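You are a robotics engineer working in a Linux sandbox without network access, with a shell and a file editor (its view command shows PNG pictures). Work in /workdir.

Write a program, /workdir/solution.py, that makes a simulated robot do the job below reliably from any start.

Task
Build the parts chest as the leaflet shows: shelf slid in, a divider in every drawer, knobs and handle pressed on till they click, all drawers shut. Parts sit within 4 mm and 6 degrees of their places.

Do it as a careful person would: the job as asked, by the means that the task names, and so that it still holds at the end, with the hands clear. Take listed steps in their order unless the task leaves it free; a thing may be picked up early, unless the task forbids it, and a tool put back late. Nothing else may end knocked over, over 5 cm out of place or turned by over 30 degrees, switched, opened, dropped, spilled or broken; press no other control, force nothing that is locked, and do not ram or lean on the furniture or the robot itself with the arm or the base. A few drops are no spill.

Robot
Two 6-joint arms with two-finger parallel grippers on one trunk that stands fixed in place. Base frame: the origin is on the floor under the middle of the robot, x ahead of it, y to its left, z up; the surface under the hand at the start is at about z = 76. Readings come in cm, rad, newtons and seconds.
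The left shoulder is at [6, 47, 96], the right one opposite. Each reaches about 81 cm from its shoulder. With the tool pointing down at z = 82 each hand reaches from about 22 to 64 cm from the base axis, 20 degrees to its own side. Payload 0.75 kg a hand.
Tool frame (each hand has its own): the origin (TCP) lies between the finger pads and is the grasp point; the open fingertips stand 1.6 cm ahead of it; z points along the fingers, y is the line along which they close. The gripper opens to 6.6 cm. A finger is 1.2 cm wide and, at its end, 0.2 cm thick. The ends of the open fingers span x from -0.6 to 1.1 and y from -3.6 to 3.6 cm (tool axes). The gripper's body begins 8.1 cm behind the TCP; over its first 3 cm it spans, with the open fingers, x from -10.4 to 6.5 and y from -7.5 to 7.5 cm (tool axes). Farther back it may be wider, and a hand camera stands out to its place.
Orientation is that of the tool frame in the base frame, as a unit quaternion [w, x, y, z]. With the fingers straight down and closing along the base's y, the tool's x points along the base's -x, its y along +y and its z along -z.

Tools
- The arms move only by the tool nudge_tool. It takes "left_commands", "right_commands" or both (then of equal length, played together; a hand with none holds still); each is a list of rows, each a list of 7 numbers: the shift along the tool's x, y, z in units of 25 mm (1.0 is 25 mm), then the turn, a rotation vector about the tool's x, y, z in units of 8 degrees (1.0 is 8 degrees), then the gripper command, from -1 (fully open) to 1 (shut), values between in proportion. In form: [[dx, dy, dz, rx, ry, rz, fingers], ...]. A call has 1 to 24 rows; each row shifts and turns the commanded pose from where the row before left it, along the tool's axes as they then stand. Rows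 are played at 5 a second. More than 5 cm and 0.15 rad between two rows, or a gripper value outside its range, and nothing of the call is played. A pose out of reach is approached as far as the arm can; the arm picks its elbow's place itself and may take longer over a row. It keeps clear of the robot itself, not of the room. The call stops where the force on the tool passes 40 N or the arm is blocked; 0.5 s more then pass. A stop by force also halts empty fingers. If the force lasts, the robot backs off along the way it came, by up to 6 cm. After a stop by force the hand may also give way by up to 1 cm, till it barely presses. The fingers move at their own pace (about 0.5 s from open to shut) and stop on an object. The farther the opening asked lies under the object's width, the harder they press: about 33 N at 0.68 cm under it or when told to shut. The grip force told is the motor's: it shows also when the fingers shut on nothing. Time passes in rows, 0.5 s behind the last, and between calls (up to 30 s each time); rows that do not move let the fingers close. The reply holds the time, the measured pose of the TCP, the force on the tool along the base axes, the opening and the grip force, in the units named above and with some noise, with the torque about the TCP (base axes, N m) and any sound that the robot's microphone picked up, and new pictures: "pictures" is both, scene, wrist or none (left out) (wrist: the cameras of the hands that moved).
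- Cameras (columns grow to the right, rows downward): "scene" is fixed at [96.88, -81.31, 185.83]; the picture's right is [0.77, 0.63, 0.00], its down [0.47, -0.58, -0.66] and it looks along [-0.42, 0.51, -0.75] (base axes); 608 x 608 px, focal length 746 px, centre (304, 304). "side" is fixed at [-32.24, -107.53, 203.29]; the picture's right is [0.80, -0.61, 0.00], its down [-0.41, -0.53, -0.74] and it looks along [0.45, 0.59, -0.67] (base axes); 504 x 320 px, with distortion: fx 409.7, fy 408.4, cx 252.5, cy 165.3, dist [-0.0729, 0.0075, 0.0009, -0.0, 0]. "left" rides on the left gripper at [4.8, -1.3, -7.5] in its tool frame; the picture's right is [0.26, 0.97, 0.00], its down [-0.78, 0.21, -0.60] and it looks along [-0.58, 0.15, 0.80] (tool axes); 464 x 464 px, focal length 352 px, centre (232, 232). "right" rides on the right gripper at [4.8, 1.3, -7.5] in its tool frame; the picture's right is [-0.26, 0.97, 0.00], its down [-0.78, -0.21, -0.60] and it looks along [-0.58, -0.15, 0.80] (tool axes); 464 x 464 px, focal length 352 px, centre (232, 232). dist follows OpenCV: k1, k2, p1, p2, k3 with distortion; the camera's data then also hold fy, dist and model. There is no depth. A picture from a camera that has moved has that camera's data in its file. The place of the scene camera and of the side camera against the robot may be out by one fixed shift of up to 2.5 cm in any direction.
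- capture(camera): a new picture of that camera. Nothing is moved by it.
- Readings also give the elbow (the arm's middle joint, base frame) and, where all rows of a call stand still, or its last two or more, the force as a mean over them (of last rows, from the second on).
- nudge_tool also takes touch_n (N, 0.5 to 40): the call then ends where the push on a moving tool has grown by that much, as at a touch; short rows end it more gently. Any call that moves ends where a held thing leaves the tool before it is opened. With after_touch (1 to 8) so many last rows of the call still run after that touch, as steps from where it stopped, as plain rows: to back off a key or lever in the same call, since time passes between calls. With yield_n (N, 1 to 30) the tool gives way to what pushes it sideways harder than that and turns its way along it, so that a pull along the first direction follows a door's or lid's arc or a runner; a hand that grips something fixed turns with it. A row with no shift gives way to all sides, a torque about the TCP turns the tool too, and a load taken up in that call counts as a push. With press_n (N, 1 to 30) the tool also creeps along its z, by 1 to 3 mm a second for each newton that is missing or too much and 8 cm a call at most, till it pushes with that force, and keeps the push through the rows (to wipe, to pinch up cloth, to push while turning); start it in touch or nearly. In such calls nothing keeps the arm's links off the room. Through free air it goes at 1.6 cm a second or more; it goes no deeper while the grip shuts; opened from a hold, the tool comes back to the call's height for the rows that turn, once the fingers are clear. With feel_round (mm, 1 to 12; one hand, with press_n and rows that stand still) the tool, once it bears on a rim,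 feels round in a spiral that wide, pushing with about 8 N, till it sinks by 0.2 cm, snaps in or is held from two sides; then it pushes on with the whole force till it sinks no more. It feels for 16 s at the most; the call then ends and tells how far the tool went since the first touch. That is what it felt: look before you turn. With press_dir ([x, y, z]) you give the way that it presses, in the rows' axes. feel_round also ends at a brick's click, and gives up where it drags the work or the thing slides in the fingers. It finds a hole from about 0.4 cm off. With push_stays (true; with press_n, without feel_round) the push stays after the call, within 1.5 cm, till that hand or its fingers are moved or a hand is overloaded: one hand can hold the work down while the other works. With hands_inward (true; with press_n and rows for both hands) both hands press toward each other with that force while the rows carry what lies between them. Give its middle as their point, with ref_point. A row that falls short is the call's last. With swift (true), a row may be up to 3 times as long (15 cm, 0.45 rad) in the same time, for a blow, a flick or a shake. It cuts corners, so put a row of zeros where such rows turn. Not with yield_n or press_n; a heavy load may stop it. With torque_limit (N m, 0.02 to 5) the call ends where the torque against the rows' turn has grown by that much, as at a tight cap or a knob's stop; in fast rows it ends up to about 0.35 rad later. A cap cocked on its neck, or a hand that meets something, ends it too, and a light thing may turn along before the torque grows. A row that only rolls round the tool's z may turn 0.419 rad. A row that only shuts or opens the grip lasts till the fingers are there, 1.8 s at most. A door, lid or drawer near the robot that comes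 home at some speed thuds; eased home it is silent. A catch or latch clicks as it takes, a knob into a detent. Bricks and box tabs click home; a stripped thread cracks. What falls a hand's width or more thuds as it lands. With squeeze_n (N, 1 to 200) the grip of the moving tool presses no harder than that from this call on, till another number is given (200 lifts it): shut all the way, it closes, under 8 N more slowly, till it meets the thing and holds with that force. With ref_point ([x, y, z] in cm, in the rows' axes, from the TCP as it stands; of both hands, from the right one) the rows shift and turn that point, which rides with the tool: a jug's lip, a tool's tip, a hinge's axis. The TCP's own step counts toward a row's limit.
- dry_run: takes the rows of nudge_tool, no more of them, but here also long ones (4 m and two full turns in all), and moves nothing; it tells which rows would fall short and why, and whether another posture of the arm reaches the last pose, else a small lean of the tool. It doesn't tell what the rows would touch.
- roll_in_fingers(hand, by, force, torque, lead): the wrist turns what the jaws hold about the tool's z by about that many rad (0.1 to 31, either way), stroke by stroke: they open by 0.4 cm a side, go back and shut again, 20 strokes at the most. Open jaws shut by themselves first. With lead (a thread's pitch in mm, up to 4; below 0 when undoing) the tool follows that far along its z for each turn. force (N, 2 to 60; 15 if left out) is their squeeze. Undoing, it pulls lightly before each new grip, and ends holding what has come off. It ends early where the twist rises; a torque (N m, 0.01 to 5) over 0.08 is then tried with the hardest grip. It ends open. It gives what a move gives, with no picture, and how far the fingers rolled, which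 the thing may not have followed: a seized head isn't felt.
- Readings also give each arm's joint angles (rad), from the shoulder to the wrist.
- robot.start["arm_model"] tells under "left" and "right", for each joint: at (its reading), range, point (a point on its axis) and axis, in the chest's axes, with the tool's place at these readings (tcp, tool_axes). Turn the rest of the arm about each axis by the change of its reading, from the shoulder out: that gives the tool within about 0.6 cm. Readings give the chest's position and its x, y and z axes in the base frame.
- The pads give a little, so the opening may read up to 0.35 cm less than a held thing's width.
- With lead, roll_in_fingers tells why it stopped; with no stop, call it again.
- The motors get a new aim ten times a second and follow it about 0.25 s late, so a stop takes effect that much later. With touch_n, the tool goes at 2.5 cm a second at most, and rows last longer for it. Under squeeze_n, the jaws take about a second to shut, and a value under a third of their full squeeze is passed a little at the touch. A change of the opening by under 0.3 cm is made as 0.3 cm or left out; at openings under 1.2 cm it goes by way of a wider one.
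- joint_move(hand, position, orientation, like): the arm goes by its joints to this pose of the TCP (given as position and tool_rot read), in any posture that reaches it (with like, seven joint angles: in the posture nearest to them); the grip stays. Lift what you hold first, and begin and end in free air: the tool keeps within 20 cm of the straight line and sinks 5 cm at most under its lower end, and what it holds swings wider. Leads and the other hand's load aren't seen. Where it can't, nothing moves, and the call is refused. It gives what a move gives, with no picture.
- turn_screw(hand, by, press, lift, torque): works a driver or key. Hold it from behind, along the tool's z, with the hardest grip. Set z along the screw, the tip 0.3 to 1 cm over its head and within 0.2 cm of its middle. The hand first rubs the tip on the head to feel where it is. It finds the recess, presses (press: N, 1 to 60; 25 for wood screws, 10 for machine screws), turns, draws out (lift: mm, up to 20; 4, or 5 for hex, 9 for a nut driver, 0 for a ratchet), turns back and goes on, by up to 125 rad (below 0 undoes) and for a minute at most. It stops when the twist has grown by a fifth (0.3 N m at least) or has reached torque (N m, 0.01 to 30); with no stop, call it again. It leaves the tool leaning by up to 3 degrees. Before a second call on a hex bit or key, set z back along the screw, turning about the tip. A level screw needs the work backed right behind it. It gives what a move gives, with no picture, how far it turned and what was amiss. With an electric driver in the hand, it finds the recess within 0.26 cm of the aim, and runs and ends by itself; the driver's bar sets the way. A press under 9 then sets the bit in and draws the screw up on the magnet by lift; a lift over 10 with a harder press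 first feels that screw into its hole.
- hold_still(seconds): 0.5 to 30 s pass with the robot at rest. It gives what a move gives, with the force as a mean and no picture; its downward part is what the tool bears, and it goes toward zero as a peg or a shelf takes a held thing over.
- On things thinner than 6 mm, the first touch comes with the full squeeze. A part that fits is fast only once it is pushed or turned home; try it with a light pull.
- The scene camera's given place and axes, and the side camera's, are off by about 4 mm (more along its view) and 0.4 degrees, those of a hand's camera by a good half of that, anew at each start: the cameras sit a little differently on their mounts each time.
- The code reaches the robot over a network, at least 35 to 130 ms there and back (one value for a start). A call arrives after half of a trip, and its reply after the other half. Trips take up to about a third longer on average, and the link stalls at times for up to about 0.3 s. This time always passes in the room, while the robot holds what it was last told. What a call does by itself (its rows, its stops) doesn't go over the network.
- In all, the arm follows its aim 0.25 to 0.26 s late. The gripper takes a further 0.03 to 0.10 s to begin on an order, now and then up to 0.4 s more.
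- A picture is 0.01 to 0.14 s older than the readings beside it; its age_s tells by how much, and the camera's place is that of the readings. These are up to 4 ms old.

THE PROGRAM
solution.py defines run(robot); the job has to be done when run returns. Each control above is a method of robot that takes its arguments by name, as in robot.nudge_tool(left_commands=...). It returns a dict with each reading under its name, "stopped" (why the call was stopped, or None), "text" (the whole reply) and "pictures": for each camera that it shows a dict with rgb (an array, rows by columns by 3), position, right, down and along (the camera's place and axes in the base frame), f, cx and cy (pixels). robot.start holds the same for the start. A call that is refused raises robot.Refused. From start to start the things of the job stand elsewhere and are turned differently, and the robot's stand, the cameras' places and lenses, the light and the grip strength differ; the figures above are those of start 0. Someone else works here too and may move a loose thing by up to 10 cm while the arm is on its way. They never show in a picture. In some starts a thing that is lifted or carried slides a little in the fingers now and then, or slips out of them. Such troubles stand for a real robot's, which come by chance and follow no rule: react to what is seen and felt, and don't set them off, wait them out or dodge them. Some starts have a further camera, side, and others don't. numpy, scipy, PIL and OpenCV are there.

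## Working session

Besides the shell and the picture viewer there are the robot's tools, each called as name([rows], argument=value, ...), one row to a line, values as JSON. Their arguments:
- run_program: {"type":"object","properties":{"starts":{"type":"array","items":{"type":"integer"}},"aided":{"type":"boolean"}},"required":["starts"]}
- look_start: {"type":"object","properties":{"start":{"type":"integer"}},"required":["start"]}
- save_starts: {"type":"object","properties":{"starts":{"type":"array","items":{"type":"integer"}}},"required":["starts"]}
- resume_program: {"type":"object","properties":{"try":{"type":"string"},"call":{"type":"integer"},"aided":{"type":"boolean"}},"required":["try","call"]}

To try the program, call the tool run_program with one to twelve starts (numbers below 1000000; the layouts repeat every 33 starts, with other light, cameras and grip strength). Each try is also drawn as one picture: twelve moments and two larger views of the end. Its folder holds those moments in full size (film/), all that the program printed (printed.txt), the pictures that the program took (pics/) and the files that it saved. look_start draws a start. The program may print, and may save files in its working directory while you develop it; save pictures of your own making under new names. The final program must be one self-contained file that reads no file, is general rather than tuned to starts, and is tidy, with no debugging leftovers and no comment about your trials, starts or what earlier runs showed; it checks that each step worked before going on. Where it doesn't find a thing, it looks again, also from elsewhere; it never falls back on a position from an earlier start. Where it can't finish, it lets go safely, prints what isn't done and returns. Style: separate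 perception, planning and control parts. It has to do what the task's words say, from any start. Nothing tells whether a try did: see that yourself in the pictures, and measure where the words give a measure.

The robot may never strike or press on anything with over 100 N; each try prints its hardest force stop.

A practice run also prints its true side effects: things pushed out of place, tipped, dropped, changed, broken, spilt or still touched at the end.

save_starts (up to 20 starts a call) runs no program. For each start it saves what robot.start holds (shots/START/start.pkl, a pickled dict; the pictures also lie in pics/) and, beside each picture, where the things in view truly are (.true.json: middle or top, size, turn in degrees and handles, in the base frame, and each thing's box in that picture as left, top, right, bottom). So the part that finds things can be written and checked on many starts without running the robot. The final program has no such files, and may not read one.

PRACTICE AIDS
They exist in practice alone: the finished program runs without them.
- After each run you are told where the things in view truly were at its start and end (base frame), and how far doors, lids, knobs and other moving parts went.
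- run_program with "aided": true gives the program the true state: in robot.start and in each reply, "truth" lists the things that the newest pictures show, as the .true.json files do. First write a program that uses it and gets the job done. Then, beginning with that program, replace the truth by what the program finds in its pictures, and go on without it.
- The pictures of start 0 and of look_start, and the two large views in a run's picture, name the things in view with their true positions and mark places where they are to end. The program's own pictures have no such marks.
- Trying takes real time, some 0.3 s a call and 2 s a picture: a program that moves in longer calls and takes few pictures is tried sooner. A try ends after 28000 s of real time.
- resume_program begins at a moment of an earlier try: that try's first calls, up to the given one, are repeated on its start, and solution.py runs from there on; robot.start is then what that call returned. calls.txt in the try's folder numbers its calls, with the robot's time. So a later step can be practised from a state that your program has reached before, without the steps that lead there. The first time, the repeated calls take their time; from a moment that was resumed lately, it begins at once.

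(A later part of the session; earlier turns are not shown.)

```bash
cd /workdir/dev; cat src/45* src/47* 
```

```text
# ---------------------------------------------------------------------------
# Perception: finding things by their colour in charts of the bench
# ---------------------------------------------------------------------------

WHOLE_BENCH = np.array([(30.0, -76.0), (86.0, 68.0)])


class Chart:
    """Several views laid over each other on a level grid; columns run along x and rows along y."""

    def __init__(self, views, area=WHOLE_BENCH, cell=0.35):
        self.views, self.corner, self.cell = views, np.array(area[0], float), cell
        self.size = tuple(int(count) for count in (area[1] - self.corner) / cell)
        self.places = self.corner + cell * np.stack(np.meshgrid(*map(np.arange, self.size)), -1)

    def cell_at(self, frame):
        return tuple(np.round((frame[:2, 3] - self.corner) / self.cell).astype(int)[::-1])

    def share(self, stuff, height, prior=0.0):
        """How far the views agree that each cell at a height shows a stuff, and the weight of those views."""
        total, weight = np.zeros((2, *self.size[::-1]), np.float32)
        for view in self.views:
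            homography = view.level_homography(self.corner, self.cell, TABLE_Z + height)
            columns, rows = (np.arange(count, dtype=np.float32) for count in self.size)
            depth = (homography[2, 0] * columns + homography[2, 2]).astype(np.float32) \
                + (homography[2, 1] * rows).astype(np.float32)[:, None]
            usable = view.clear if stuff == "green" else view.clear & (view.stuffs["green"] < 128)
            layers = warp(cv2.merge([view.stuffs[stuff] * usable, usable * 255]), homography, self.size)
            sharpness = np.where(depth > 1, 30 / np.maximum(depth, 18), 0) ** 3 / 255
            total += sharpness * layers[..., 0]
            weight += sharpness * layers[..., 1]
        return (total + 0.15 * prior) / (weight + 0.15), weight

    def covered(self, outline):
        cells = np.round((np.asarray(outline)[:, :2] - self.corner) / self.cell * 16).astype(np.int32)
        return cv2.fillConvexPoly(np.zeros(self.size[::-1], np.uint8), cv2.convexHull(cells), 1, shift=4) > 0

    def stencil(self, rectangles, yaw, radius):
        image = np.zeros((2 * radius + 1,) * 2, np.uint8)
        for x0, x1, y0, y1 in rectangles:
            corners = np.array([(x0, y0), (x1, y0), (x1, y1), (x0, y1)]) @ rot_z(yaw)[:2, :2].T
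            cv2.fillConvexPoly(image, np.round((corners / self.cell + radius) * 16).astype(np.int32), 255, shift=4)
        return image.astype(np.float32)

    def matches(self, share, inside, around, yaws, apart, most, least=0.3):
        """The best poses and scores of a pattern that has the stuff inside and none around it."""
        radius = int(np.max(np.hypot(*np.abs(np.array(around)).reshape(-1, 2, 2).max(2).T)) / self.cell) + 2
        best, turned = np.full(share.shape, -1, np.float32), np.zeros(share.shape)
        for yaw in yaws:
            core = self.stencil(inside, yaw, radius)
            rim = np.maximum(self.stencil(around, yaw, radius) - cv2.dilate(core, None), 0)
            score = cv2.filter2D(share, -1, core / core.sum() - rim / rim.sum(), borderType=cv2.BORDER_CONSTANT)
            turned[score > best] = yaw
            best = np.maximum(best, score)
        found = []
        while len(found) < most and best.max() > least:
            cell = np.unravel_index(best.argmax(), best.shape)
            found.append((flat_pose(*self.places[cell], turned[cell]), float(best[cell])))
            best[np.linalg.norm(self.places - self.places[cell], axis=2) < apart] = -1
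        return found

    def slabs(self, share, shape, most, least=0.3, rim=1.2, step=7.5):
        """Poses and scores of patches with a shape's outline."""
        x, y = shape.high[:2] - self.cell / 2
        return self.matches(share, [(-x, x, -y, y)], [(-x - rim, x + rim, -y - rim, y + rim)],
                            np.arange(-90, 90, step) * DEG, 1.8 * min(x, y), most, least)


def around(frame, reach):
    return frame[:2, 3] + np.array([[-reach], [reach]])


def nearest_views(views, frame, count):
    """The views that show a place, the closest first."""
    showing = [view for view in views if view.shows(frame[:3, 3] + Z)]
    return sorted(showing, key=lambda view: np.linalg.norm(view.camera[:3, 3] - frame[:3, 3]))[:count]


def footprint(shape, frame, margin=0.0):
    bounds = zip(shape.low - margin, shape.high + margin)
    return apply(frame, list(itertools.product(*bounds)))[:, :2]


def facing_evidence(thing, frame, views, others):
    """By how many pieces of edge the pictures bear out the marks of the front better than at the other end."""
    marks, chance = (CASE_MARKS, 0.68) if thing.shape is CASE else (DRAWER_MARKS, 0.4)
    for part in thing.parts(DIVIDER) + thing.parts(KNOB):
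        marks = marks.joined(part.shape, part.frame[:3, 3])

    def evidence(candidate):
        support, count = edge_support(marks, candidate, views, thing.placed(candidate) + others)
        return (support - chance) * count
    return evidence(frame) - evidence(turned(frame))


def best_fits(fits, least, most=1):
    """The frames of the best supported fits that do not lie on one another."""
    frames = []
    for frame, support, count in sorted(fits, key=lambda fit: 2 / (fit[2] + 1) - fit[1]):
        if support > least and count >= 12 and all(distance(frame, other) > 1.3 for other in frames):
            frames.append(frame)
    return frames[:most]


def aim_knob(views, middle):
    """The fit of a knob that lies on its side near a place: the red body, and the way its steel pin points."""
    chart = Chart(views, around(pose(middle), 2.6), 0.1)
    red, steel = (chart.share(stuff, middle[2] - TABLE_Z)[0] for stuff in ("red", "steel"))
    centre = middle[:2]
    for reach in (1.6, 1.2):
        weights = red ** 4 * (np.linalg.norm(chart.places - centre, axis=2) < reach) + 1e-9
        centre = np.tensordot(weights, chart.places, 2) / weights.sum()
    offsets = chart.places - centre
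    pin = steel ** 2 * (np.abs(np.linalg.norm(offsets, axis=2) - 1.3) < 0.3)
    bearings = np.arctan2(offsets[..., 1], offsets[..., 0])
    yaws = np.arange(0, 360, 6) * DEG
    scores = np.array([np.sum(pin * np.exp(12 * np.cos(bearings - yaw) - 12)) for yaw in yaws])
    peaks = np.flatnonzero((scores >= np.roll(scores, 1)) & (scores >= np.roll(scores, -1)))
    fits = [fit_edges(KNOB, flat_pose(*centre, yaws[peak], middle[2]) @ pose(X * KNOB_LENGTH / 2),
                      views[:3], level_ways(0.12, 7 * DEG), count=160)
            for peak in sorted(peaks, key=lambda index: -scores[index])[:3]]
    return max(fits, key=lambda fit: fit[1])


def refit_knob(fit, frame, views, ways, others=()):
    """A poor fit of a knob, or a clearly better one in which it has turned or rolled from its frame."""
    middle = frame @ pose(-X * KNOB_LENGTH / 2)
    starts = [turned(middle, yaw * DEG) @ pose(X * KNOB_LENGTH / 2) for yaw in range(30, 360, 30)]
    starts.append(aim_knob(views, middle[:3, 3])[0])
    best = max((fit_edges(KNOB, start, views, ways, others, count=160) for start in starts), key=lambda other: other[1])
    return best if best[1] > fit[1] + 0.06 else fit


class Finder:
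    """Searches views of the bench for things, leaving out the places of those that are known."""

    def __init__(self, views, world):
        self.views, self.world, self.chart = views, world, Chart(views)

    @property
    def known(self):
        return self.world.placed()

    def find(self, shape, most):
        searches = {LEAFLET: self.leaflet, CASE: self.case, DRAWER: self.drawers, SHELF: self.shelf, REST: self.rest,
                    HANDLE: self.handle, KNOB: self.knobs, DIVIDER: self.dividers}
        return searches[shape](most) if shape in searches else self.plank(shape)

    def share(self, stuff, height, without=(), margin=0.8, prior=0.0):
        """A stuff's share in the chart, blank under the leaflet and under known things of some shapes."""
        share = self.chart.share(stuff, height, prior)[0]
        for shape, frame in self.known:
            if shape is LEAFLET:
                share[self.chart.covered(apply(frame, [(x, y, 0) for x in (1, 40) for y in (-24, 24)]))] = 0
            elif shape in without:
                share[self.chart.covered(footprint(shape, frame, margin))] = 0
        return share

    def blockers(self, frame):
        return [entry for entry in self.known if entry[0] in (CASE, DRAWER) and distance(entry[1], frame) > 1.5]

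    def fit(self, shape, frame, ways, count=4, rounds=(1.0, 0.25)):
        views = nearest_views(self.views, frame @ pose(shape.middle), count)
        return fit_edges(shape, frame, views, ways, self.blockers(frame), rounds)

    def faced(self, thing, frame, habit):
        """The frame, turned round if its front shows at the other end; habit favours the way the thing faced."""
        views = self.views if thing.shape is CASE else nearest_views(self.views, frame, 4)
        evidence = facing_evidence(thing, frame, views, self.blockers(frame))
        return frame if evidence + habit * frame[:3, 0] @ thing.frame[:3, 0] > 0 else turned(frame)

    def leaflet(self, most):
        share = 1 - self.share("bench", 0.3, prior=0.3) ** 0.5
        found = self.chart.matches(share, [(0, 7, -20.5, 20.5)], [(-4, 7, -25, 25)], np.arange(-30, 31, 3) * DEG, 30, most)
        return [fit_edges(LEAFLET, flat @ pose(axes=rot_y(LEAFLET_LEAN)), self.views, level_ways(0.7, 1.5 * DEG))[0]
                for flat, _ in found]

    def case(self, most):
        found = self.chart.slabs(self.share("green", CASE_TOP, prior=0.6) ** 3, CASE, most)
        return best_fits([self.fit(CASE, flat, level_ways(0.5, 3 * DEG), 8) for flat, _ in found], 0.45)

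    def drawers(self, most):
        share = self.share("steel", DRAWER_TOP, (CASE, DRAWER, SHELF, RACK), 0.3) ** 1.5
        return best_fits([self.fit(DRAWER, flat, level_ways(0.3, 4 * DEG))
                          for flat, _ in self.chart.slabs(share, DRAWER, most + 4, rim=0.9)], 0.55, most)

    def shelf(self, most):
        """The shelf may lie on the bench, on its rest or aslant with one edge on each."""
        ways = level_ways(0.4, 3 * DEG) + tilting_ways(0.3, 4 * DEG)
        starts = [pose(Z * 0.2), pose(Z * 1.6)] + [pose(Z * height, rotation(sign * tilt * DEG * axis)) for sign in (1, -1)
                                                  for height, tilt, axis in ((0.9, 11, Y), (1.5, 20, Y), (1.0, 7, X))]
        return best_fits([self.fit(SHELF, flat @ start, ways, rounds=(1.0, 0.5, 0.2)) for start in starts for flat, _ in
                          self.chart.slabs(self.share("steel", 1.2, (CASE, DRAWER, RACK)), SHELF, most)], 0.55)

    def handle(self, most):
        """The handle lies on its side or stands on its pins."""
        fits, bar = [], (-0.2, 0.2, -3.2, 3.2)
        for stance, bars in ((HANDLE_LYING, [bar, (0.5, 2.6, 3.8, 4.2), (0.5, 2.6, -4.2, -3.8)]), (HANDLE_STANDING, [bar])):
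            share = np.sqrt(self.share("steel", apply(stance, Z * BAR_Z)[2], (CASE, DRAWER, SHELF, RACK), 0.5))
            wide = cv2.morphologyEx(share, cv2.MORPH_OPEN, np.ones((int(2.2 / self.chart.cell),) * 2))
            share[self.chart.places[..., 0] < self.world.edge] = 0
            found = self.chart.matches(np.maximum(share - wide, 0), bars, [(-1.5, bars[-1][1] + 1.5, -5.4, 5.4)],
                                       np.arange(0, 360, 7.5) * DEG, 3, 3, 0.3)
            fits += [self.fit(HANDLE, flat @ stance, level_ways(0.25, 4 * DEG), 6) for flat, _ in found]
        log("handles", [(desc(f), round(s, 2), c) for f, s, c in fits if s > 0.6])
        return best_fits([fit for fit in fits if apply(fit[0], Z * BAR_Z)[0] > self.world.edge + 1], 0.68, most)

    def knobs(self, most):
        """A knob lies on the bench or on one of the strips."""
        raised = np.any([np.zeros(self.chart.size[::-1], bool)] + [
            self.chart.covered(footprint(*entry)) for entry in self.known if entry[0] in (LONG_STRIP, SHORT_STRIP)], 0)
        heights = KNOB_RADIUS + raised * LONG_STRIP.high[2]
        share = sum(self.share("red", height, (KNOB,), 0.2) * (heights == height) for height in np.unique(heights))
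        found = self.chart.matches(share, [(-0.5, 0.5, -0.5, 0.5)], [(-2.2, 2.2, -2.2, 2.2)], [0.0], 1.6, most, 0.4)
        return [aim_knob(nearest_views(self.views, flat, 4), flat[:3, 3] + Z * heights[self.chart.cell_at(flat)])[0]
                for flat, _ in found]

    def dividers(self, most):
        """The dividers stand in the slots of the rack."""
        taken = [frame for shape, frame in self.known if shape is DIVIDER]
        slots = [rack @ slot for shape, rack in self.known if shape is RACK for slot in SLOTS]
        return best_fits([self.fit(DIVIDER, slot, level_ways(0.1, 1 * DEG)) for slot in slots
                          if all(distance(slot, frame) > 1.6 for frame in taken)], 0.5, most)

    def woodwork(self):
        share = np.sqrt(self.share("wood", 1.3, (LONG_STRIP, RACK, SHORT_STRIP), 1.2, prior=0.1))
        return share * (self.chart.places[..., 1] < 30)

    def plank(self, shape):
        share = self.woodwork()
        if shape is RACK:
            share = cv2.morphologyEx(share, cv2.MORPH_CLOSE, np.ones((4, 4)))
        return [self.fit(shape, flat, level_ways(0.3, 2 * DEG))[0] for flat, _ in self.chart.slabs(share, shape, 1, step=4)]

    def rest(self, most):
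        """If the rest does not show, it is under the shelf that lies raised."""
        rails = [(-3.8, 3.8, 4.4, 5.7), (-3.8, 3.8, -5.7, -4.4), (-1, 1, -4.4, 4.4)]
        found = self.chart.matches(self.woodwork(), rails, [(-5, 5, -7, 7)], np.arange(-90, 90, 5) * DEG, 9, most, 0.25)
        hidden = [along_bench(flat_pose(0, 0, 0), shelf.frame) for shelf in self.world.all(SHELF)
                  if shelf.frame[2, 3] > TABLE_Z + 0.6]
        return [flat for flat, _ in found] or hidden

    def bench_edge(self):
        """The x at which the bench begins."""
        profile = np.percentile(self.chart.share("bench", 0, prior=0.5)[0], 70, axis=0)
        xs = self.chart.places[0, :, 0]
        return float(np.max(xs[(profile < 0.8) & (xs < 44)], initial=xs[0])) + self.chart.cell

    def clutter(self):
        """Places of whatever else stands on the bench; its height is not known."""
        chart = self.chart
        share, weight = chart.share("bench", 1.0, prior=0.5)
        foreign = (share < 0.3) & (weight > 0.2) & (chart.places[..., 0] > self.world.edge + 8)
        for shape, frame in self.known:
            foreign &= ~chart.covered(footprint(shape, frame, 3.5))
            if shape is LEAFLET:
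                foreign &= ~chart.covered(apply(frame, [(x, y, 0) for x in (1, 40) for y in (-24, 24)]))
        _, labels, sizes, _ = cv2.connectedComponentsWithStats(foreign.astype(np.uint8))
        return chart.places[foreign & (sizes[labels, cv2.CC_STAT_AREA] * chart.cell ** 2 > 25)]

    def blind_spots(self):
        """Places beside the case that it hides from all the views."""
        chart = self.chart
        blind = chart.share("red", KNOB_RADIUS)[1] < 0.25
        return np.vstack([np.zeros((0, 2))] + [
            chart.places[blind & chart.covered(footprint(CASE, frame, 9)) & ~chart.covered(footprint(CASE, frame, 1.2))]
            for shape, frame in self.known if shape is CASE])
# ---------------------------------------------------------------------------
# Perception: keeping stock of what stands where
# ---------------------------------------------------------------------------

STOCK = {LEAFLET: 1, CASE: 1, LONG_STRIP: 1, RACK: 1, SHORT_STRIP: 1,
         DIVIDER: 6, DRAWER: 6, SHELF: 1, REST: 1, KNOB: 6, HANDLE: 1}
PARTS = (CASE, SHELF, DIVIDER, KNOB, DRAWER, HANDLE)


class Thing:
    """A loose thing or a part of one. The frames of its fitted parts are told in its own.

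    A shelf is shaken if its case has been carried since it was first home.
    """

    def __init__(self, shape):
        self.shape, self.frame, self.fitted = shape, np.eye(4), []
        self.seat, self.home, self.shaken, self.setbacks = None, False, False, 0

    def placed(self, frame=None):
        frame = self.frame if frame is None else frame
        return [(self.shape, frame)] + [entry for part in self.fitted for entry in part.placed(frame @ part.frame)]

    @property
    def look(self):
        """The shape that it shows. Drawers have too much play in their bays to serve as marks of the case."""
        whole = self.shape
        for part in self.fitted:
            whole = whole.joined(part.look, part.frame[:3, 3], part.home and part.shape not in (DRAWER, HANDLE))
        return whole

    def parts(self, shape):
        return [part for part in self.fitted if part.shape is shape]

    @property
    def radius(self):
        return float(np.linalg.norm(self.shape.high[:2]))

    @property
    def underside(self):
        return np.vstack([apply(seat, shape.underside) for shape, seat in self.placed(np.eye(4))
                          if shape is self.shape or shape is KNOB])


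class World:
    """The things on the bench and in the hands, and those that have gone from their last known places."""

    def __init__(self):
        self.things, self.lost = [], []
        self.edge, self.clutter, self.blind = None, np.zeros((0, 2)), np.zeros((0, 2))

    def all(self, shape):
        return [thing for thing in self.things if thing.shape is shape]

    def placed(self, *without):
        return [entry for thing in self.things if thing not in without for entry in thing.placed()]

    def lacking(self, shape):
        entries = self.placed() + [entry for thing in self.lost for entry in thing.placed()[1:]]
        return STOCK[shape] - sum(entry[0] is shape for entry in entries)

    def lose(self, thing):
        if thing in self.things:
            self.things.remove(thing)
            self.lost.append(thing)

    def regain(self, thing):
        self.lost.remove(thing)
        self.things.append(thing)

    def nearest_lost(self, shape, frame):
        """The distance to the nearest lost thing of a shape, and that thing."""
        return min(((distance(thing.frame, frame), thing) for thing in self.lost if thing.shape is shape),
                   key=lambda entry: entry[0], default=(math.inf, None))

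    def fit(self, part, target, seat, short=0 * Z):
        self.things.remove(part)
        part.seat, part.frame = seat, shifted(seat, short)
        part.home, part.shaken = not np.any(short), False
        target.fitted.append(part)

    def unfit(self, part, target):
        target.fitted.remove(part)
        part.frame = target.frame @ part.frame
        self.lost.append(part)


def confirm_things(world, finder, held):
    """Sharpens the poses of the things that the views bear out, and loses those that they deny."""
    for thing in [thing for thing in world.things if thing not in held]:
        frame, support, count = finder.fit(thing.look, thing.frame, level_ways(0.2, 2 * DEG))
        if thing.shape is KNOB and 0.55 < support < 0.85:
            frame, support, count = refit_knob((frame, support, count), frame, nearest_views(finder.views, frame, 3),
                                               level_ways(0.15, 7 * DEG), finder.blockers(frame))
        log("confirm", thing.shape.name, dd(thing.frame, frame), round(support, 2), count)
        if count >= 12 and support < 0.55:
            world.lose(thing)
        elif count >= 12:
            thing.frame = finder.faced(thing, frame, 6) if thing.shape in (CASE, DRAWER) and not thing.fitted else frame


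def search_things(world, finder, shape):
    """Finds those that are lacking of a shape; each is taken for the lost one that was nearest."""
    frames = finder.find(shape, world.lacking(shape))
    for frame in sorted(frames, key=lambda found: world.nearest_lost(shape, found)[0]):
        known = world.nearest_lost(shape, frame)[1]
        thing = known or Thing(shape)
        if shape in (CASE, DRAWER):
            frame = finder.faced(thing, frame, 100 if thing.parts(SHELF) else 6 if known or shape is DRAWER else 0)
        log("found", shape.name, desc(frame), known and dd(known.frame, frame))
        thing.frame = frame
        if known:
            world.lost.remove(known)
        world.things.append(thing)


def take_stock(world, views, held=()):
    finder = Finder(views, world)
    world.edge = world.edge or finder.bench_edge()
    confirm_things(world, finder, held)
    for shape in STOCK:
        if world.lacking(shape) > 0:
            search_things(world, finder, shape)
        for thing in [thing for thing in world.lost if thing.shape is shape and shape not in PARTS]:
            world.regain(thing)
    if not held:
        world.clutter = finder.clutter()
        world.blind = finder.blind_spots() if any(map(world.lacking, PARTS)) else np.zeros((0, 2))
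```

```bash
cd /workdir/dev; cat src/48* src/50* src/52* src/55*
```

```text
# ---------------------------------------------------------------------------
# Perception: measuring one thing in a picture from close by
# ---------------------------------------------------------------------------


def fit_standing(thing, view, others):
    """The frame of a thing that stands on the bench, or None if it is not near its known place."""
    tilts = tilting_ways(0.15, 1.5 * DEG) if thing.shape in (SHELF, HANDLE) else tilting_ways(0.08, 0.2 * DEG)
    ways = level_ways(0.3, (6 if thing.shape is KNOB else 3) * DEG) + tilts
    frame, support, count = fit_widely(thing.look, thing.frame, [view], ways, others)
    if thing.shape is KNOB and support < 0.9:
        frame, support, count = refit_knob((frame, support, count), thing.frame, [view], ways, others)
    log("measure", thing.shape.name, desc(frame), dd(thing.frame, frame), round(support, 2), count)
    shot("m", view, thing.placed(frame))
    return frame if support > (0.45 if distance(frame, thing.frame) < 0.4 else 0.62) else None


def slid_frames(thing, frame, tool):
    """Where a thing may be that has slid far between the pads, or has also swivelled under its weight."""
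    axis, pads = tool[:3, 1], apply(tool, Z * 0.8)
    down = unit(axis[2] * axis - Z)
    aside = [shifted(frame, side * 0.8 * cross(down, axis) + drop * down) for side in (-1, 1) for drop in (0, 0.9)]
    lower = [shifted(frame, drop * down) for drop in (0.7, 1.3, 1.9, 2.5)]
    droop = np.sign(cross(apply(frame, thing.shape.middle) - pads, -Z) @ axis) * 16 * DEG
    return aside + lower + [pose(pads, rotation(droop * axis)) @ shifted(low, -pads) for low in lower]


def fit_held(thing, frame, view, others):
    """The frame of the thing between the fingers, which may have slid from a frame; None if it does not show."""
    ways = held_ways(view.tool, frame, 0.2, 3 * DEG)
    fits = [fit_widely(thing.look, frame, [view], ways, others)]
    if fits[0][1] < 0.68:
        far = [fit_edges(thing.look, start, [view], ways, others) for start in slid_frames(thing, frame, view.tool)]
        fits += [fit for fit in far if fit[1] > 0.68]
    fitted, support, count = max(fits, key=lambda fit: fit[1] - 2 / (fit[2] + 1) + 0.08 * (fit is fits[0]))
    log("hold", thing.shape.name, dd(frame, fitted), round(support, 2), count, len(fits))
    shot("h", view, thing.placed(fitted))
    return fitted if support > 0.5 else None


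def fit_seated(part, target, frame, way, view):
    """How far a part is short of its seat on a target at some frame, or None if it does not show there."""
    others = [(target.shape, frame)] + [entry for other in target.fitted if other is not part
                                        for entry in other.placed(frame @ other.frame) if entry[0].opaque]
    ways = [np.r_[frame[:3, :3] @ axis * (0.3 if axis @ way else 0.07), 0, 0, 0] for axis in np.eye(3)]
    ways.append(np.r_[0, 0, 0, Z * 0.7 * DEG])
    fitted, support, count = fit_widely(part.look, frame @ part.frame, [view], ways, others)
    log("seated", part.shape.name, dd(frame @ part.seat, fitted), round(support, 2), count, true_offset(None, part.shape, target, part.seat))
    shot("home", view, part.placed(fitted))
    return float((part.seat - inverse(frame) @ fitted)[:3, 3] @ way) if support > 0.55 and count >= 8 else None
# ---------------------------------------------------------------------------
# Planning: what is in the way
# ---------------------------------------------------------------------------


class Relief:
    """The height of all that stands on the bench, on a grid. A standing handle topples easily and gets more room."""

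    CELL, CORNER, SIZE = 0.2, np.array([26.0, -80.0]), (310, 780)

    def __init__(self, world, *without):
        self.edge, self.things = world.edge, [thing for thing in world.things if thing not in without]
        self.heights = np.maximum(self.patches(world.clutter, 60, 15), self.patches(world.blind, 2 * KNOB_RADIUS, 3))
        slabs = []
        for shape, frame in world.placed(*without):
            boxes = zip(shape.centres, shape.halves)
            if shape is LEAFLET:
                boxes = [((4, 0, z), (4, 21, 1)) for z in range(1, 31, 2)]
            elif shape is DRAWER:
                boxes = [(shape.middle, shape.high - shape.middle)]
            elif shape is HANDLE and frame[2, 2] > 0.5:
                boxes = [(shape.middle, shape.high - shape.middle + (1.0, 1.0, 0.3))]
            for centre, half in boxes:
                corners = apply(frame, centre + half * np.array(list(itertools.product((-1, 1), repeat=3))))
                slabs.append((corners[:, 2].max() - TABLE_Z, corners[:, :2]))
        standing = np.zeros_like(self.heights)
        for height, outline in sorted(slabs, key=lambda slab: slab[0]):
            cells = np.round((outline - self.CORNER) / self.CELL * 16).astype(np.int32)
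            cv2.fillConvexPoly(standing, cv2.convexHull(cells), float(height), shift=4)
        self.heights = np.maximum(self.heights, standing)
        self.widened = {}

    def patches(self, places, height, size):
        heights = np.zeros(self.SIZE[::-1], np.float32)
        heights[tuple(self.cells(places)[::-1])] = height
        return cv2.dilate(heights, np.ones((size, size), np.uint8))

    def cells(self, points):
        return [np.clip((points[..., axis] - self.CORNER[axis]) / self.CELL + 0.5, 0, self.SIZE[axis] - 1)
                .astype(np.int32) for axis in (0, 1)]

    def under(self, points, reach):
        """The greatest height within a level distance of each point."""
        radius = round(reach / self.CELL)
        if radius not in self.widened:
            disc = cv2.getStructuringElement(cv2.MORPH_ELLIPSE, (2 * radius + 1,) * 2)
            self.widened[radius] = cv2.dilate(self.heights, disc)
        columns, rows = self.cells(points)
        return self.widened[radius][rows, columns]

    def rise(self, frames, points, margin, radius=0.0, floor=0.0, droop=0.0):
        """How far each frame has to be raised for balls round these of its points to keep a margin from the things.

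        Above things they keep droop more; from the bare bench they need only keep the distance floor.
        """
        points = apply_each(frames, points)
        heights = self.under(points, margin + radius)
        return TABLE_Z + radius + np.max(np.where(heights > 0, heights + margin + droop, floor) - points[..., 2], axis=1)

    def hand_rise(self, tools, opening, margin, floor=0.0):
        return np.maximum(self.rise(tools, finger_points(round(opening, 1)), margin, floor=floor),
                          self.rise(tools, BALLS, 0.3 + margin, BALL_RADIUS, 0.5))

    def clears(self, frames, points, margin, floor=0.0):
        return self.rise(frames, points, margin, floor=floor) <= 0

    def clears_hand(self, tools, opening, margin, floor=0.0):
        return self.hand_rise(tools, opening, margin, floor) <= 0

    def crowding(self, tools, opening):
        """A cost for the hand's nearness to things, infinite where it would touch them."""
        costs = np.where(self.clears_hand(tools, opening, 0.0), 4.0, np.inf)
        for margin, cost in ((0.4, 1.2), (1.0, 0.0)):
            fits = np.flatnonzero(costs < np.inf)
            costs[fits[self.clears_hand(tools[fits], opening, margin)]] = cost
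        return costs
# ---------------------------------------------------------------------------
# Planning: the ways to hold each part
# ---------------------------------------------------------------------------


class Grip:
    """The tool's pose in a part's frame, given by the fingertips' place and angles in degrees.

    The hand may lean at the approach; the part then rights itself in the fingers.
    They close to the width, or to at most the slack more.
    """

    def __init__(self, tips, yaw, pitch, width, opening, cost=0.0, lean=0.0, slack=0.0, resting=np.eye(4)):
        self.pose, self.approach = (inverse(resting) @ pose(tips, tool_axes(yaw * DEG, pitch * DEG, angle * DEG))
                                    @ pose(-FINGERTIP) for angle in (0, lean))
        self.tips, self.yaw, self.pitch, self.lean = np.array(tips, float), yaw, pitch, lean
        self.width, self.slack, self.opening, self.cost = width, slack, opening, cost

    def price(self, arm):
        return self.cost + 1.5 * arm.setbacks[self]


def lowest_tips(pitch, gap):
    """The height of the fingertips' middle when their lower corner is a gap above a surface."""
    return gap + 0.5 * abs(math.sin(pitch * DEG))


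CASE_GRIPS = [Grip((0, y, CASE_TOP + lowest_tips(pitch, 0.05)), yaw, pitch, 1.4, 3.2,
                   pitch / 25 + abs(math.cos(yaw * DEG)))
              for y in (-SOCKET_Y, SOCKET_Y) for yaw in np.add.outer((0, 180), (0, 45, 67.5, 90, 112.5, 135)).flat
              for pitch in (0, 20, 35)]

SHELF_GRIPS = [Grip((x * math.cos(yaw * DEG), y, SHELF_PLATE + lowest_tips(pitch, 0.15 + abs(lean) / 60)), yaw, pitch,
                    0.12, 2.0, abs(lean) / 2.5 + abs(x) / 5 + 2 * (pitch > 45), lean, abs(lean) / 35)
               for y in (-RIB_Y, RIB_Y) for yaw in (0, 180) for lean in (0, -8, 8, -16, 16, -24, 24, -31, 31)
               for x, pitch in ((0, 0), (0, 20), (0, 40), (-2.7, 25), (-2.7, 40), (-2.7, 50))
               if abs(lean) < 20 or pitch < 30]

DIVIDER_GRIPS = [Grip((0, 0, DIVIDER_TOP - 1.1), yaw, pitch, 0.16, 1.8, pitch / 20)
                 for yaw in (90, -90) for pitch in (0, 15, 30)]

DRAWER_GRIPS = [Grip((x * math.cos(yaw * DEG), 0, z), yaw, pitch, 5.1, 6.2, abs(x) / 5 + (z > 2) * 2 + (pitch < 0))
                for yaw in (0, 180) for z in (1.4, 2.4)
                for x, pitch in ((2.3, -20), (2.3, 0), (0, 0), (0.5, 20), (1, 40), (-2.6, 25), (-2.6, 42))]

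# To slide a drawer in, the camera has to look toward the case
SLIDING_GRIPS = [grip for grip in DRAWER_GRIPS if grip.yaw == 0]

WALL_GRIPS = [Grip((x, math.sin(yaw * DEG), DRAWER_TOP - 1.1), yaw, pitch, 0.12, 2.0, 7)
              for x in (-4.1, 4.1) for yaw in (-90, 90) for pitch in (0, 25, 45)]


def knob_grip(yaw, pitch, opening, cost, gap=0.2, slack=0.0):
    middle = -X * (1.1 - 0.65 * abs(math.sin(yaw * DEG)))
    ahead = 0.4 * math.sin(pitch * DEG) * rot_z(yaw * DEG)[:, 0]
    return Grip(middle + ahead + Z * (lowest_tips(pitch, gap) - KNOB_RADIUS), yaw, pitch, 1.6, opening, cost, slack=slack)


KNOB_GRIPS = [knob_grip(yaw, pitch, opening, (pitch < 0) + (opening < 3))
              for yaw in (0, 180) for pitch in (-20, 0, 22, 40) for opening in (3.2, 2.4)]
ROUGH_KNOB_GRIPS = ([knob_grip(yaw, pitch, 3.4, 3 + pitch / 20 + 2 * (yaw % 90 == 60), slack=0.9)
                     for yaw in range(0, 360, 30) if yaw % 180 for pitch in (0, 25, 40, 49)]
                    + [knob_grip(yaw, 49, 3.2, 3) for yaw in (0, 180)]
                    + [knob_grip(yaw, pitch, 1.9, 6, gap=0.5) for yaw in (0, 180) for pitch in (0, 20)])

LEG_GRIPS = [Grip((BAR_Z - 0.95 + 0.35 * math.sin(pitch * DEG), y, lowest_tips(pitch, 0.05)), yaw,
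                  pitch * math.cos(yaw * DEG), 0.95, 2.0, (25 - pitch) / 10, resting=HANDLE_LYING)
             for y in (-SOCKET_Y, SOCKET_Y) for yaw in (0, 180) for pitch in (15, 25)]
LYING_GRIPS = ([Grip((0, y, lowest_tips(pitch, 0.05)), yaw, pitch, 0.93, 2.4, abs(y) / 2 + pitch / 20, resting=HANDLE_LYING)
                for y in (-1.8, 0, 1.8) for yaw in (-90, 90) for pitch in (0, 20, 40)]
               + [Grip((BAR_Z - 0.95 + 0.35 * math.sin(pitch * DEG) * math.cos(yaw * DEG), y, lowest_tips(pitch, 0.05)),
                       yaw, pitch, 0.95, 2.0, 2 + pitch / 20, slack=0.2, resting=HANDLE_LYING)
                  for y in (-SOCKET_Y, SOCKET_Y) for yaw in (0, 180) for pitch in (0, 20, 40)])
BAR_GRIPS = [Grip((0, 0, BAR_Z - 0.9), yaw, pitch, 0.93, 2.6, abs(pitch) / 20)
             for yaw in (-90, 90) for pitch in (-15, 0, 15, 30)]

GRIPS = {CASE: CASE_GRIPS, SHELF: SHELF_GRIPS, DIVIDER: DIVIDER_GRIPS, DRAWER: DRAWER_GRIPS,
         KNOB: KNOB_GRIPS + ROUGH_KNOB_GRIPS, HANDLE: LEG_GRIPS + LYING_GRIPS + BAR_GRIPS}
STANCES = {KNOB: [pose(Z * KNOB_RADIUS)], HANDLE: [HANDLE_LYING, HANDLE_STANDING]}

# Where the shut fingertips bear on a part to push it home
PUSHES = {SHELF: [Grip((-4.7, y, -0.4), 0, pitch, 0, 0, abs(pitch - 36) / 10) for y in (-RIB_Y, RIB_Y) for pitch in (36, 45)],
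          DRAWER: [Grip((-DRAWER_END - KNOB_LENGTH - 0.4, 0, 1.5), 0, pitch, 0, 0, abs(pitch - 36) / 10)
                   for pitch in (36, 45)],
          DIVIDER: [Grip(Z * DIVIDER_TOP, yaw, pitch, 0, 0, pitch / 10) for yaw in (0, 180) for pitch in (0, 15)],
          HANDLE: [Grip(Z * BAR_Z - WIRE_RADIUS * tool_axes(yaw * DEG, pitch * DEG)[:, 2], yaw, pitch, 0, 0,
                        abs(pitch) / 8 + abs(lean) / 15, lean)
                   for yaw in (0, 180) for pitch in (-10, 0, 10, 20) for lean in (0, -20, 20, -35, 35)]}


def grips_for(thing):
    """A drawer can also be taken by an end wall that has no knob."""
    walls = [grip for grip in WALL_GRIPS if thing.shape is DRAWER and (grip.tips[0] > 0 or not thing.parts(KNOB))]
    return GRIPS[thing.shape] + walls
# ---------------------------------------------------------------------------
# Planning: routes by which parts get from grip to grip
# ---------------------------------------------------------------------------

HOVER = 3.5
MOVE_PRICE = 8.0


class NoWay(Failure):
    """Planning finds no way."""


def movable(thing):
    return thing.shape in PARTS and thing.shape is not DIVIDER and not thing.parts(DRAWER)


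def hovering(tools, height=HOVER):
    """The poses from which the hand goes down to these."""
    return shifted(tools, height * (0.5 * Z - 0.5 * tools[..., :3, 2]))


def clearing_height(thing, grip):
    """The height of hovering at which the fingertips are just above the thing that they are to take."""
    return 3.8 if thing.shape is DRAWER and grip.width > 1 else 1.9


def pose_costs(arm, relief, tools, opening):
    """What it costs a hand to come down to each pose."""
    costs = arm.strain(tools)
    reached = np.flatnonzero(costs < np.inf)
    above = hovering(tools[reached])
    costs[reached] = np.maximum(costs[reached], arm.strain(above)) + relief.crowding(tools[reached], opening)
    costs[reached[~relief.clears_hand(above, opening, 0.4)]] = np.inf
    return costs


def putting_costs(arm, relief, tools, opening):
    """A thing is not put down where a hand could only just take it again, and rather where it can come straight down."""
    costs = pose_costs(arm, relief, tools, opening)
    good = np.flatnonzero(costs < 7)
    costs[costs >= 7] = np.inf
    costs[good] += np.minimum(arm.strain(shifted(tools[good], 7 * Z)) / 4, 3)
    return costs


def grip_costs(arm, relief, frames, grips):
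    """A table of costs, with a row for each frame of the part and a column for each grip."""
    return np.stack([pose_costs(arm, relief, frames @ grip.approach, grip.opening) + grip.price(arm)
                     for grip in grips], 1)


def way_costs(ways, relief, frames):
    """For each frame of a part, the costs of the ways (arm, grip, cost of going on) to take it."""
    return np.stack([pose_costs(arm, relief, frames @ grip.approach, grip.opening) + grip.price(arm) + onward
                     for arm, grip, onward in ways], 1)


def readiness(ways, relief, frames):
    return way_costs(ways, relief, frames).min(1)


def away_from(places, reach):
    def worth(relief, frames):
        gaps = np.min([np.linalg.norm(frames[:, :2, 3] - place[:2, 3], axis=1) for place in places], axis=0)
        return np.where(gaps > reach, 0.0, np.inf)
    return worth


def before_case(case, points):
    """Which points lie in the space before the case's front, where parts are slid in."""
    local = apply(inverse(case), points)
    return (local[..., 0] < 0) & (local[..., 0] > -21) & (np.abs(local[..., 1]) < 12.5)


def stances(thing):
    """The ways in which a thing can rest, the one nearest to its present attitude first."""
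    return sorted(STANCES.get(thing.shape, [np.eye(4)]), key=lambda frame: -frame[2, :3] @ thing.frame[2, :3])


def free_spots(world, relief, thing, stance, step=2.0):
    """Frames at which the thing can be put down on the bare bench, and a cost for the tight, far or hindering ones."""
    places = np.stack(np.meshgrid(np.arange(world.edge + 3, 68, step), np.arange(-62, 62, step)), -1).reshape(-1, 2)
    places = np.c_[places, np.zeros(len(places))]
    places = places[relief.under(places, 1.0) == 0]
    frames = np.vstack([shifted(np.tile(flat_pose(0, 0, yaw * DEG) @ stance, (len(places), 1, 1)), places)
                        for yaw in range(0, 360, 15 if thing.shape is CASE else 30)])
    points = apply_each(frames, thing.underside)
    free = (points[..., 0].min(1) > world.edge + 1.0) & (relief.under(points, 0.8).max(1) == 0)
    frames, points = frames[free], points[free]
    costs = (2.5 * (relief.under(points, 2.0).max(1) > 0) + 1.0 * (points[..., 0].min(1) < world.edge + 3)
             + np.linalg.norm(frames[:, :3, 3] - thing.frame[:3, 3], axis=1) / 12)
    for case in world.all(CASE):
        if case is not thing:
            costs += 4.0 * before_case(case.frame, points).any(1)
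    return frames, costs


def fragility(worth, relief, frames):
    """How much dearer it is to go on from each frame, whose worth is finite, if the thing comes to stand a little off it."""
    costs = []
    for x, y, yaw in ((0, 0, 0), (1, 1, 1), (1, -1, -1), (-1, 1, -1), (-1, -1, 1)):
        off = shifted(frames, (0.3 * x, 0.3 * y, 0))
        off[:, :3, :3] = rot_z(1.5 * yaw * DEG) @ frames[:, :3, :3]
        costs.append(worth(relief, off))
    return np.max(costs, axis=0) - costs[0]


def case_touches(cases, points, margins):
    """Which frames of the case come within their margins of some of the points."""
    local = (points - cases[:, None, :3, 3]) @ cases[:, :3, :3]
    return np.all(np.abs(local) < CASE.high + np.reshape(margins, (-1, 1)), axis=2).any(1)


def passed_over(case, spots, things):
    """Which of the things the case would pass over on its straight way to a spot: a row for each spot."""
    twists = [difference(case.frame, spot) for spot in spots]
    frames = np.array([nudged(case.frame, share * twist) for twist in twists for share in np.arange(1, 12) / 12])
    return np.stack([case_touches(frames, apply(thing.frame, thing.underside), 0.9).reshape(len(spots), -1).any(1)
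                     for thing in things], 1)


def crossing_costs(case, spots, things):
    """The case has little to hold it by, so it is kept low: parts are cleared from its way, and the rest shunned."""
    passed = passed_over(case, spots, things)
    fixed = passed[:, [not movable(thing) for thing in things]].sum(1)
    return np.where(fixed < 2, MOVE_PRICE * (passed.sum(1) + 1.5 * fixed), np.inf)


def wrist_turns(arm, start, ends):
    """A cost for each of the ends at which the hand only gets from a start by turning the long way round."""
    return 2 * MOVE_PRICE * ramp(np.nan_to_num(np.abs(arm.solve(ends)[:, 5] - arm.solve(start)[5])), 2.8, 4.5)


def plan_move(arms, world, thing, worth):
    """The first move (arm, grip, spot) of the cheapest route to a good place, or None to leave the thing be.

    worth gives the cost of going on from each of an array of frames, among the things of a relief.
    """
    relief = Relief(world, thing)
    unlucky = MOVE_PRICE * max(0, thing.setbacks - 2)
    staying = worth(relief, thing.frame[None])[0] + unlucky
    if staying < MOVE_PRICE:
        return None
    holds = [(arm, grip) for arm in arms for grip in grips_for(thing)]
    taking = np.array([grip_costs(arm, relief, thing.frame[None], [grip])[0, 0] for arm, grip in holds])
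    spots, spot_costs = free_spots(world, relief, thing, stances(thing)[0])
    near = np.linalg.norm(spots[:, :2, 3] - thing.frame[:2, 3], axis=1) < 4
    to_go = direct = worth(relief, spots) + spot_costs + MOVE_PRICE + unlucky * near

    def costs_at(chosen, wanted):
        table = np.full((len(spots), len(holds)), np.inf)
        for index in np.flatnonzero(wanted):
            arm, grip = holds[index]
            table[chosen, index] = putting_costs(arm, relief, spots[chosen] @ grip.pose, grip.opening) + grip.price(arm)
        return table

    totals = taking + costs_at(to_go < np.inf, taking < np.inf) + to_go[:, None]
    if min(staying, np.min(totals, initial=np.inf)) > 2.5 * MOVE_PRICE and taking.min() < np.inf:
        costs = costs_at(slice(None), (taking < np.inf) | [grip.cost < 3 for _, grip in holds])
        for _ in range(3):
            onward = np.min(costs + to_go[:, None], axis=0, initial=np.inf)
            to_go = np.minimum(to_go, np.min(costs + onward, axis=1) + spot_costs + MOVE_PRICE)
        totals = taking + costs + to_go[:, None]
    least = np.min(totals, axis=1, initial=np.inf)
    if np.any(least < staying):
        final = to_go[least.argmin()] == direct[least.argmin()]
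        rivals = np.flatnonzero((to_go == direct) & (least < staying) if final else least < least.min() + MOVE_PRICE)
        rivals = rivals[np.argsort(least[rivals])[:400 if thing.shape is CASE else 150]]
        spots, totals = spots[rivals], totals[rivals]
        if final:
            totals += np.minimum(fragility(worth, relief, spots), np.inf if thing.shape is CASE else 3 * MOVE_PRICE)[:, None]
        if thing.shape is CASE:
            totals += crossing_costs(thing, spots, relief.things)[:, None]
            totals += np.stack([wrist_turns(arm, thing.frame @ grip.pose, spots @ grip.pose) for arm, grip in holds], 1)
        spot, hold = np.unravel_index(totals.argmin(), totals.shape)
        log("plan", thing.shape.name, round(staying, 1), round(least.min(), 1), round(totals.min(), 1), final, len(rivals))
        if totals[spot, hold] < staying:
            return (*holds[hold], spots[spot])
    if staying == np.inf:
        raise NoWay(f"no way to bring the {thing.shape.name} where it is needed")
    return None


def taking_cost(arms, world, thing):
    relief = Relief(world, thing)
    return min(grip_costs(arm, relief, thing.frame[None], grips_for(thing)).min() for arm in arms)


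def reaching_points(arms, relief, thing, most=12):
    """For each of the best ways to take a thing, the points that the hand fills as it comes down, and their radii."""
    ways = [(arm, grip, 0.0) for arm in arms for grip in grips_for(thing)]
    costs = way_costs(ways, relief, thing.frame[None])[0]
    tools = [(thing.frame @ ways[index][1].approach, ways[index][1].opening)
             for index in np.argsort(costs) if costs[index] < np.inf]
    return [body_balls(None, tool, opening) for tool, opening in tools[:most] + tools[most::4]]


def in_the_way(cases, reaches, margin):
    """Which frames of the case leave none of these ways to take a thing."""
    blocked = np.ones(len(cases), bool)
    for centres, radii in reaches:
        blocked[blocked] = case_touches(cases[blocked], centres, margin + radii)
    return blocked


def plan_room(arms, world, thing, others, plan):
    """One of some others that hinders a plan for a thing, and the worth of the places that it might go to.

    They are thought away, first singly and then more and more, until the plan works; those that
    are hemmed in themselves come late, and the case last.
    """
    cases = [other for other in others if other.shape is CASE]
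    others = sorted(set(others) - set(cases), key=lambda other: distance(other.frame, thing.frame))
    handy = [other for other in others if taking_cost(arms, world, other) < np.inf]
    others = handy + [other for other in others if other not in handy]
    heaps = [others[:count + 1] for count in range(len(others))]
    trial = copy.copy(world)
    for gone in [[other] for other in handy] + heaps + [heap + [case] for case in cases for heap in ([], others)]:
        trial.things = [kept for kept in world.things if kept not in gone]
        with contextlib.suppress(NoWay):
            move, other = plan(trial), gone[-1]
            reaches = reaching_points(arms, Relief(trial, thing), thing) if other.shape is CASE else []
            if reaches and in_the_way(other.frame[None], reaches, 0.7)[0]:
                return other, lambda relief, frames: np.where(in_the_way(frames, reaches, 2.0), np.inf, 0.0)
            return other, away_from([thing.frame, other.frame] + ([move[2]] if move else []), 5 + thing.radius + other.radius)
    raise NoWay(f"no way to bring the {thing.shape.name} where it is needed")


def plan_clearing(arms, world, case, spot):
    """A part that lies in the case's way to a spot and can be moved, and the worth of places for it; or None."""
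    parts = [thing for thing in world.things if movable(thing) and thing is not case]
    for part in itertools.compress(parts, passed_over(case, [spot], parts)[0] if parts else ()):
        worth = away_from(np.linspace(case.frame, spot, 5), 1.5 + case.radius + part.radius)
        with contextlib.suppress(NoWay):
            if plan_move(arms, world, part, worth):
                return part, worth
    return None


def setting_down(frames, hold, opening):
    """Tool poses at which a held thing rests at these frames, or as near as the bench lets the fingers go."""
    tools = frames @ inverse(hold)
    lowest = apply_each(tools, finger_points(round(opening, 1)))[..., 2].min(1)
    return shifted(tools, np.maximum(TABLE_Z + 0.03 - lowest, 0)[:, None] * Z)


def plan_put(arm, world, thing, hold, opening, worth):
    """The best spot at which a hand can put down what it holds."""
    relief = Relief(world, thing)
    spots, costs = map(np.concatenate, zip(*[free_spots(world, relief, thing, stance) for stance in stances(thing)]))
    putting = pose_costs(arm, relief, setting_down(spots, hold, opening), opening)
    costs += putting + 3 * MOVE_PRICE * (putting > 7)
    good = np.flatnonzero(costs < np.inf)
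    if not len(good):
        raise NoWay(f"no room to put down the {thing.shape.name}")
    if worth:
        costs[good] += np.minimum(worth(relief, spots[good]), 3 * MOVE_PRICE)
    return spots[costs.argmin()]
```

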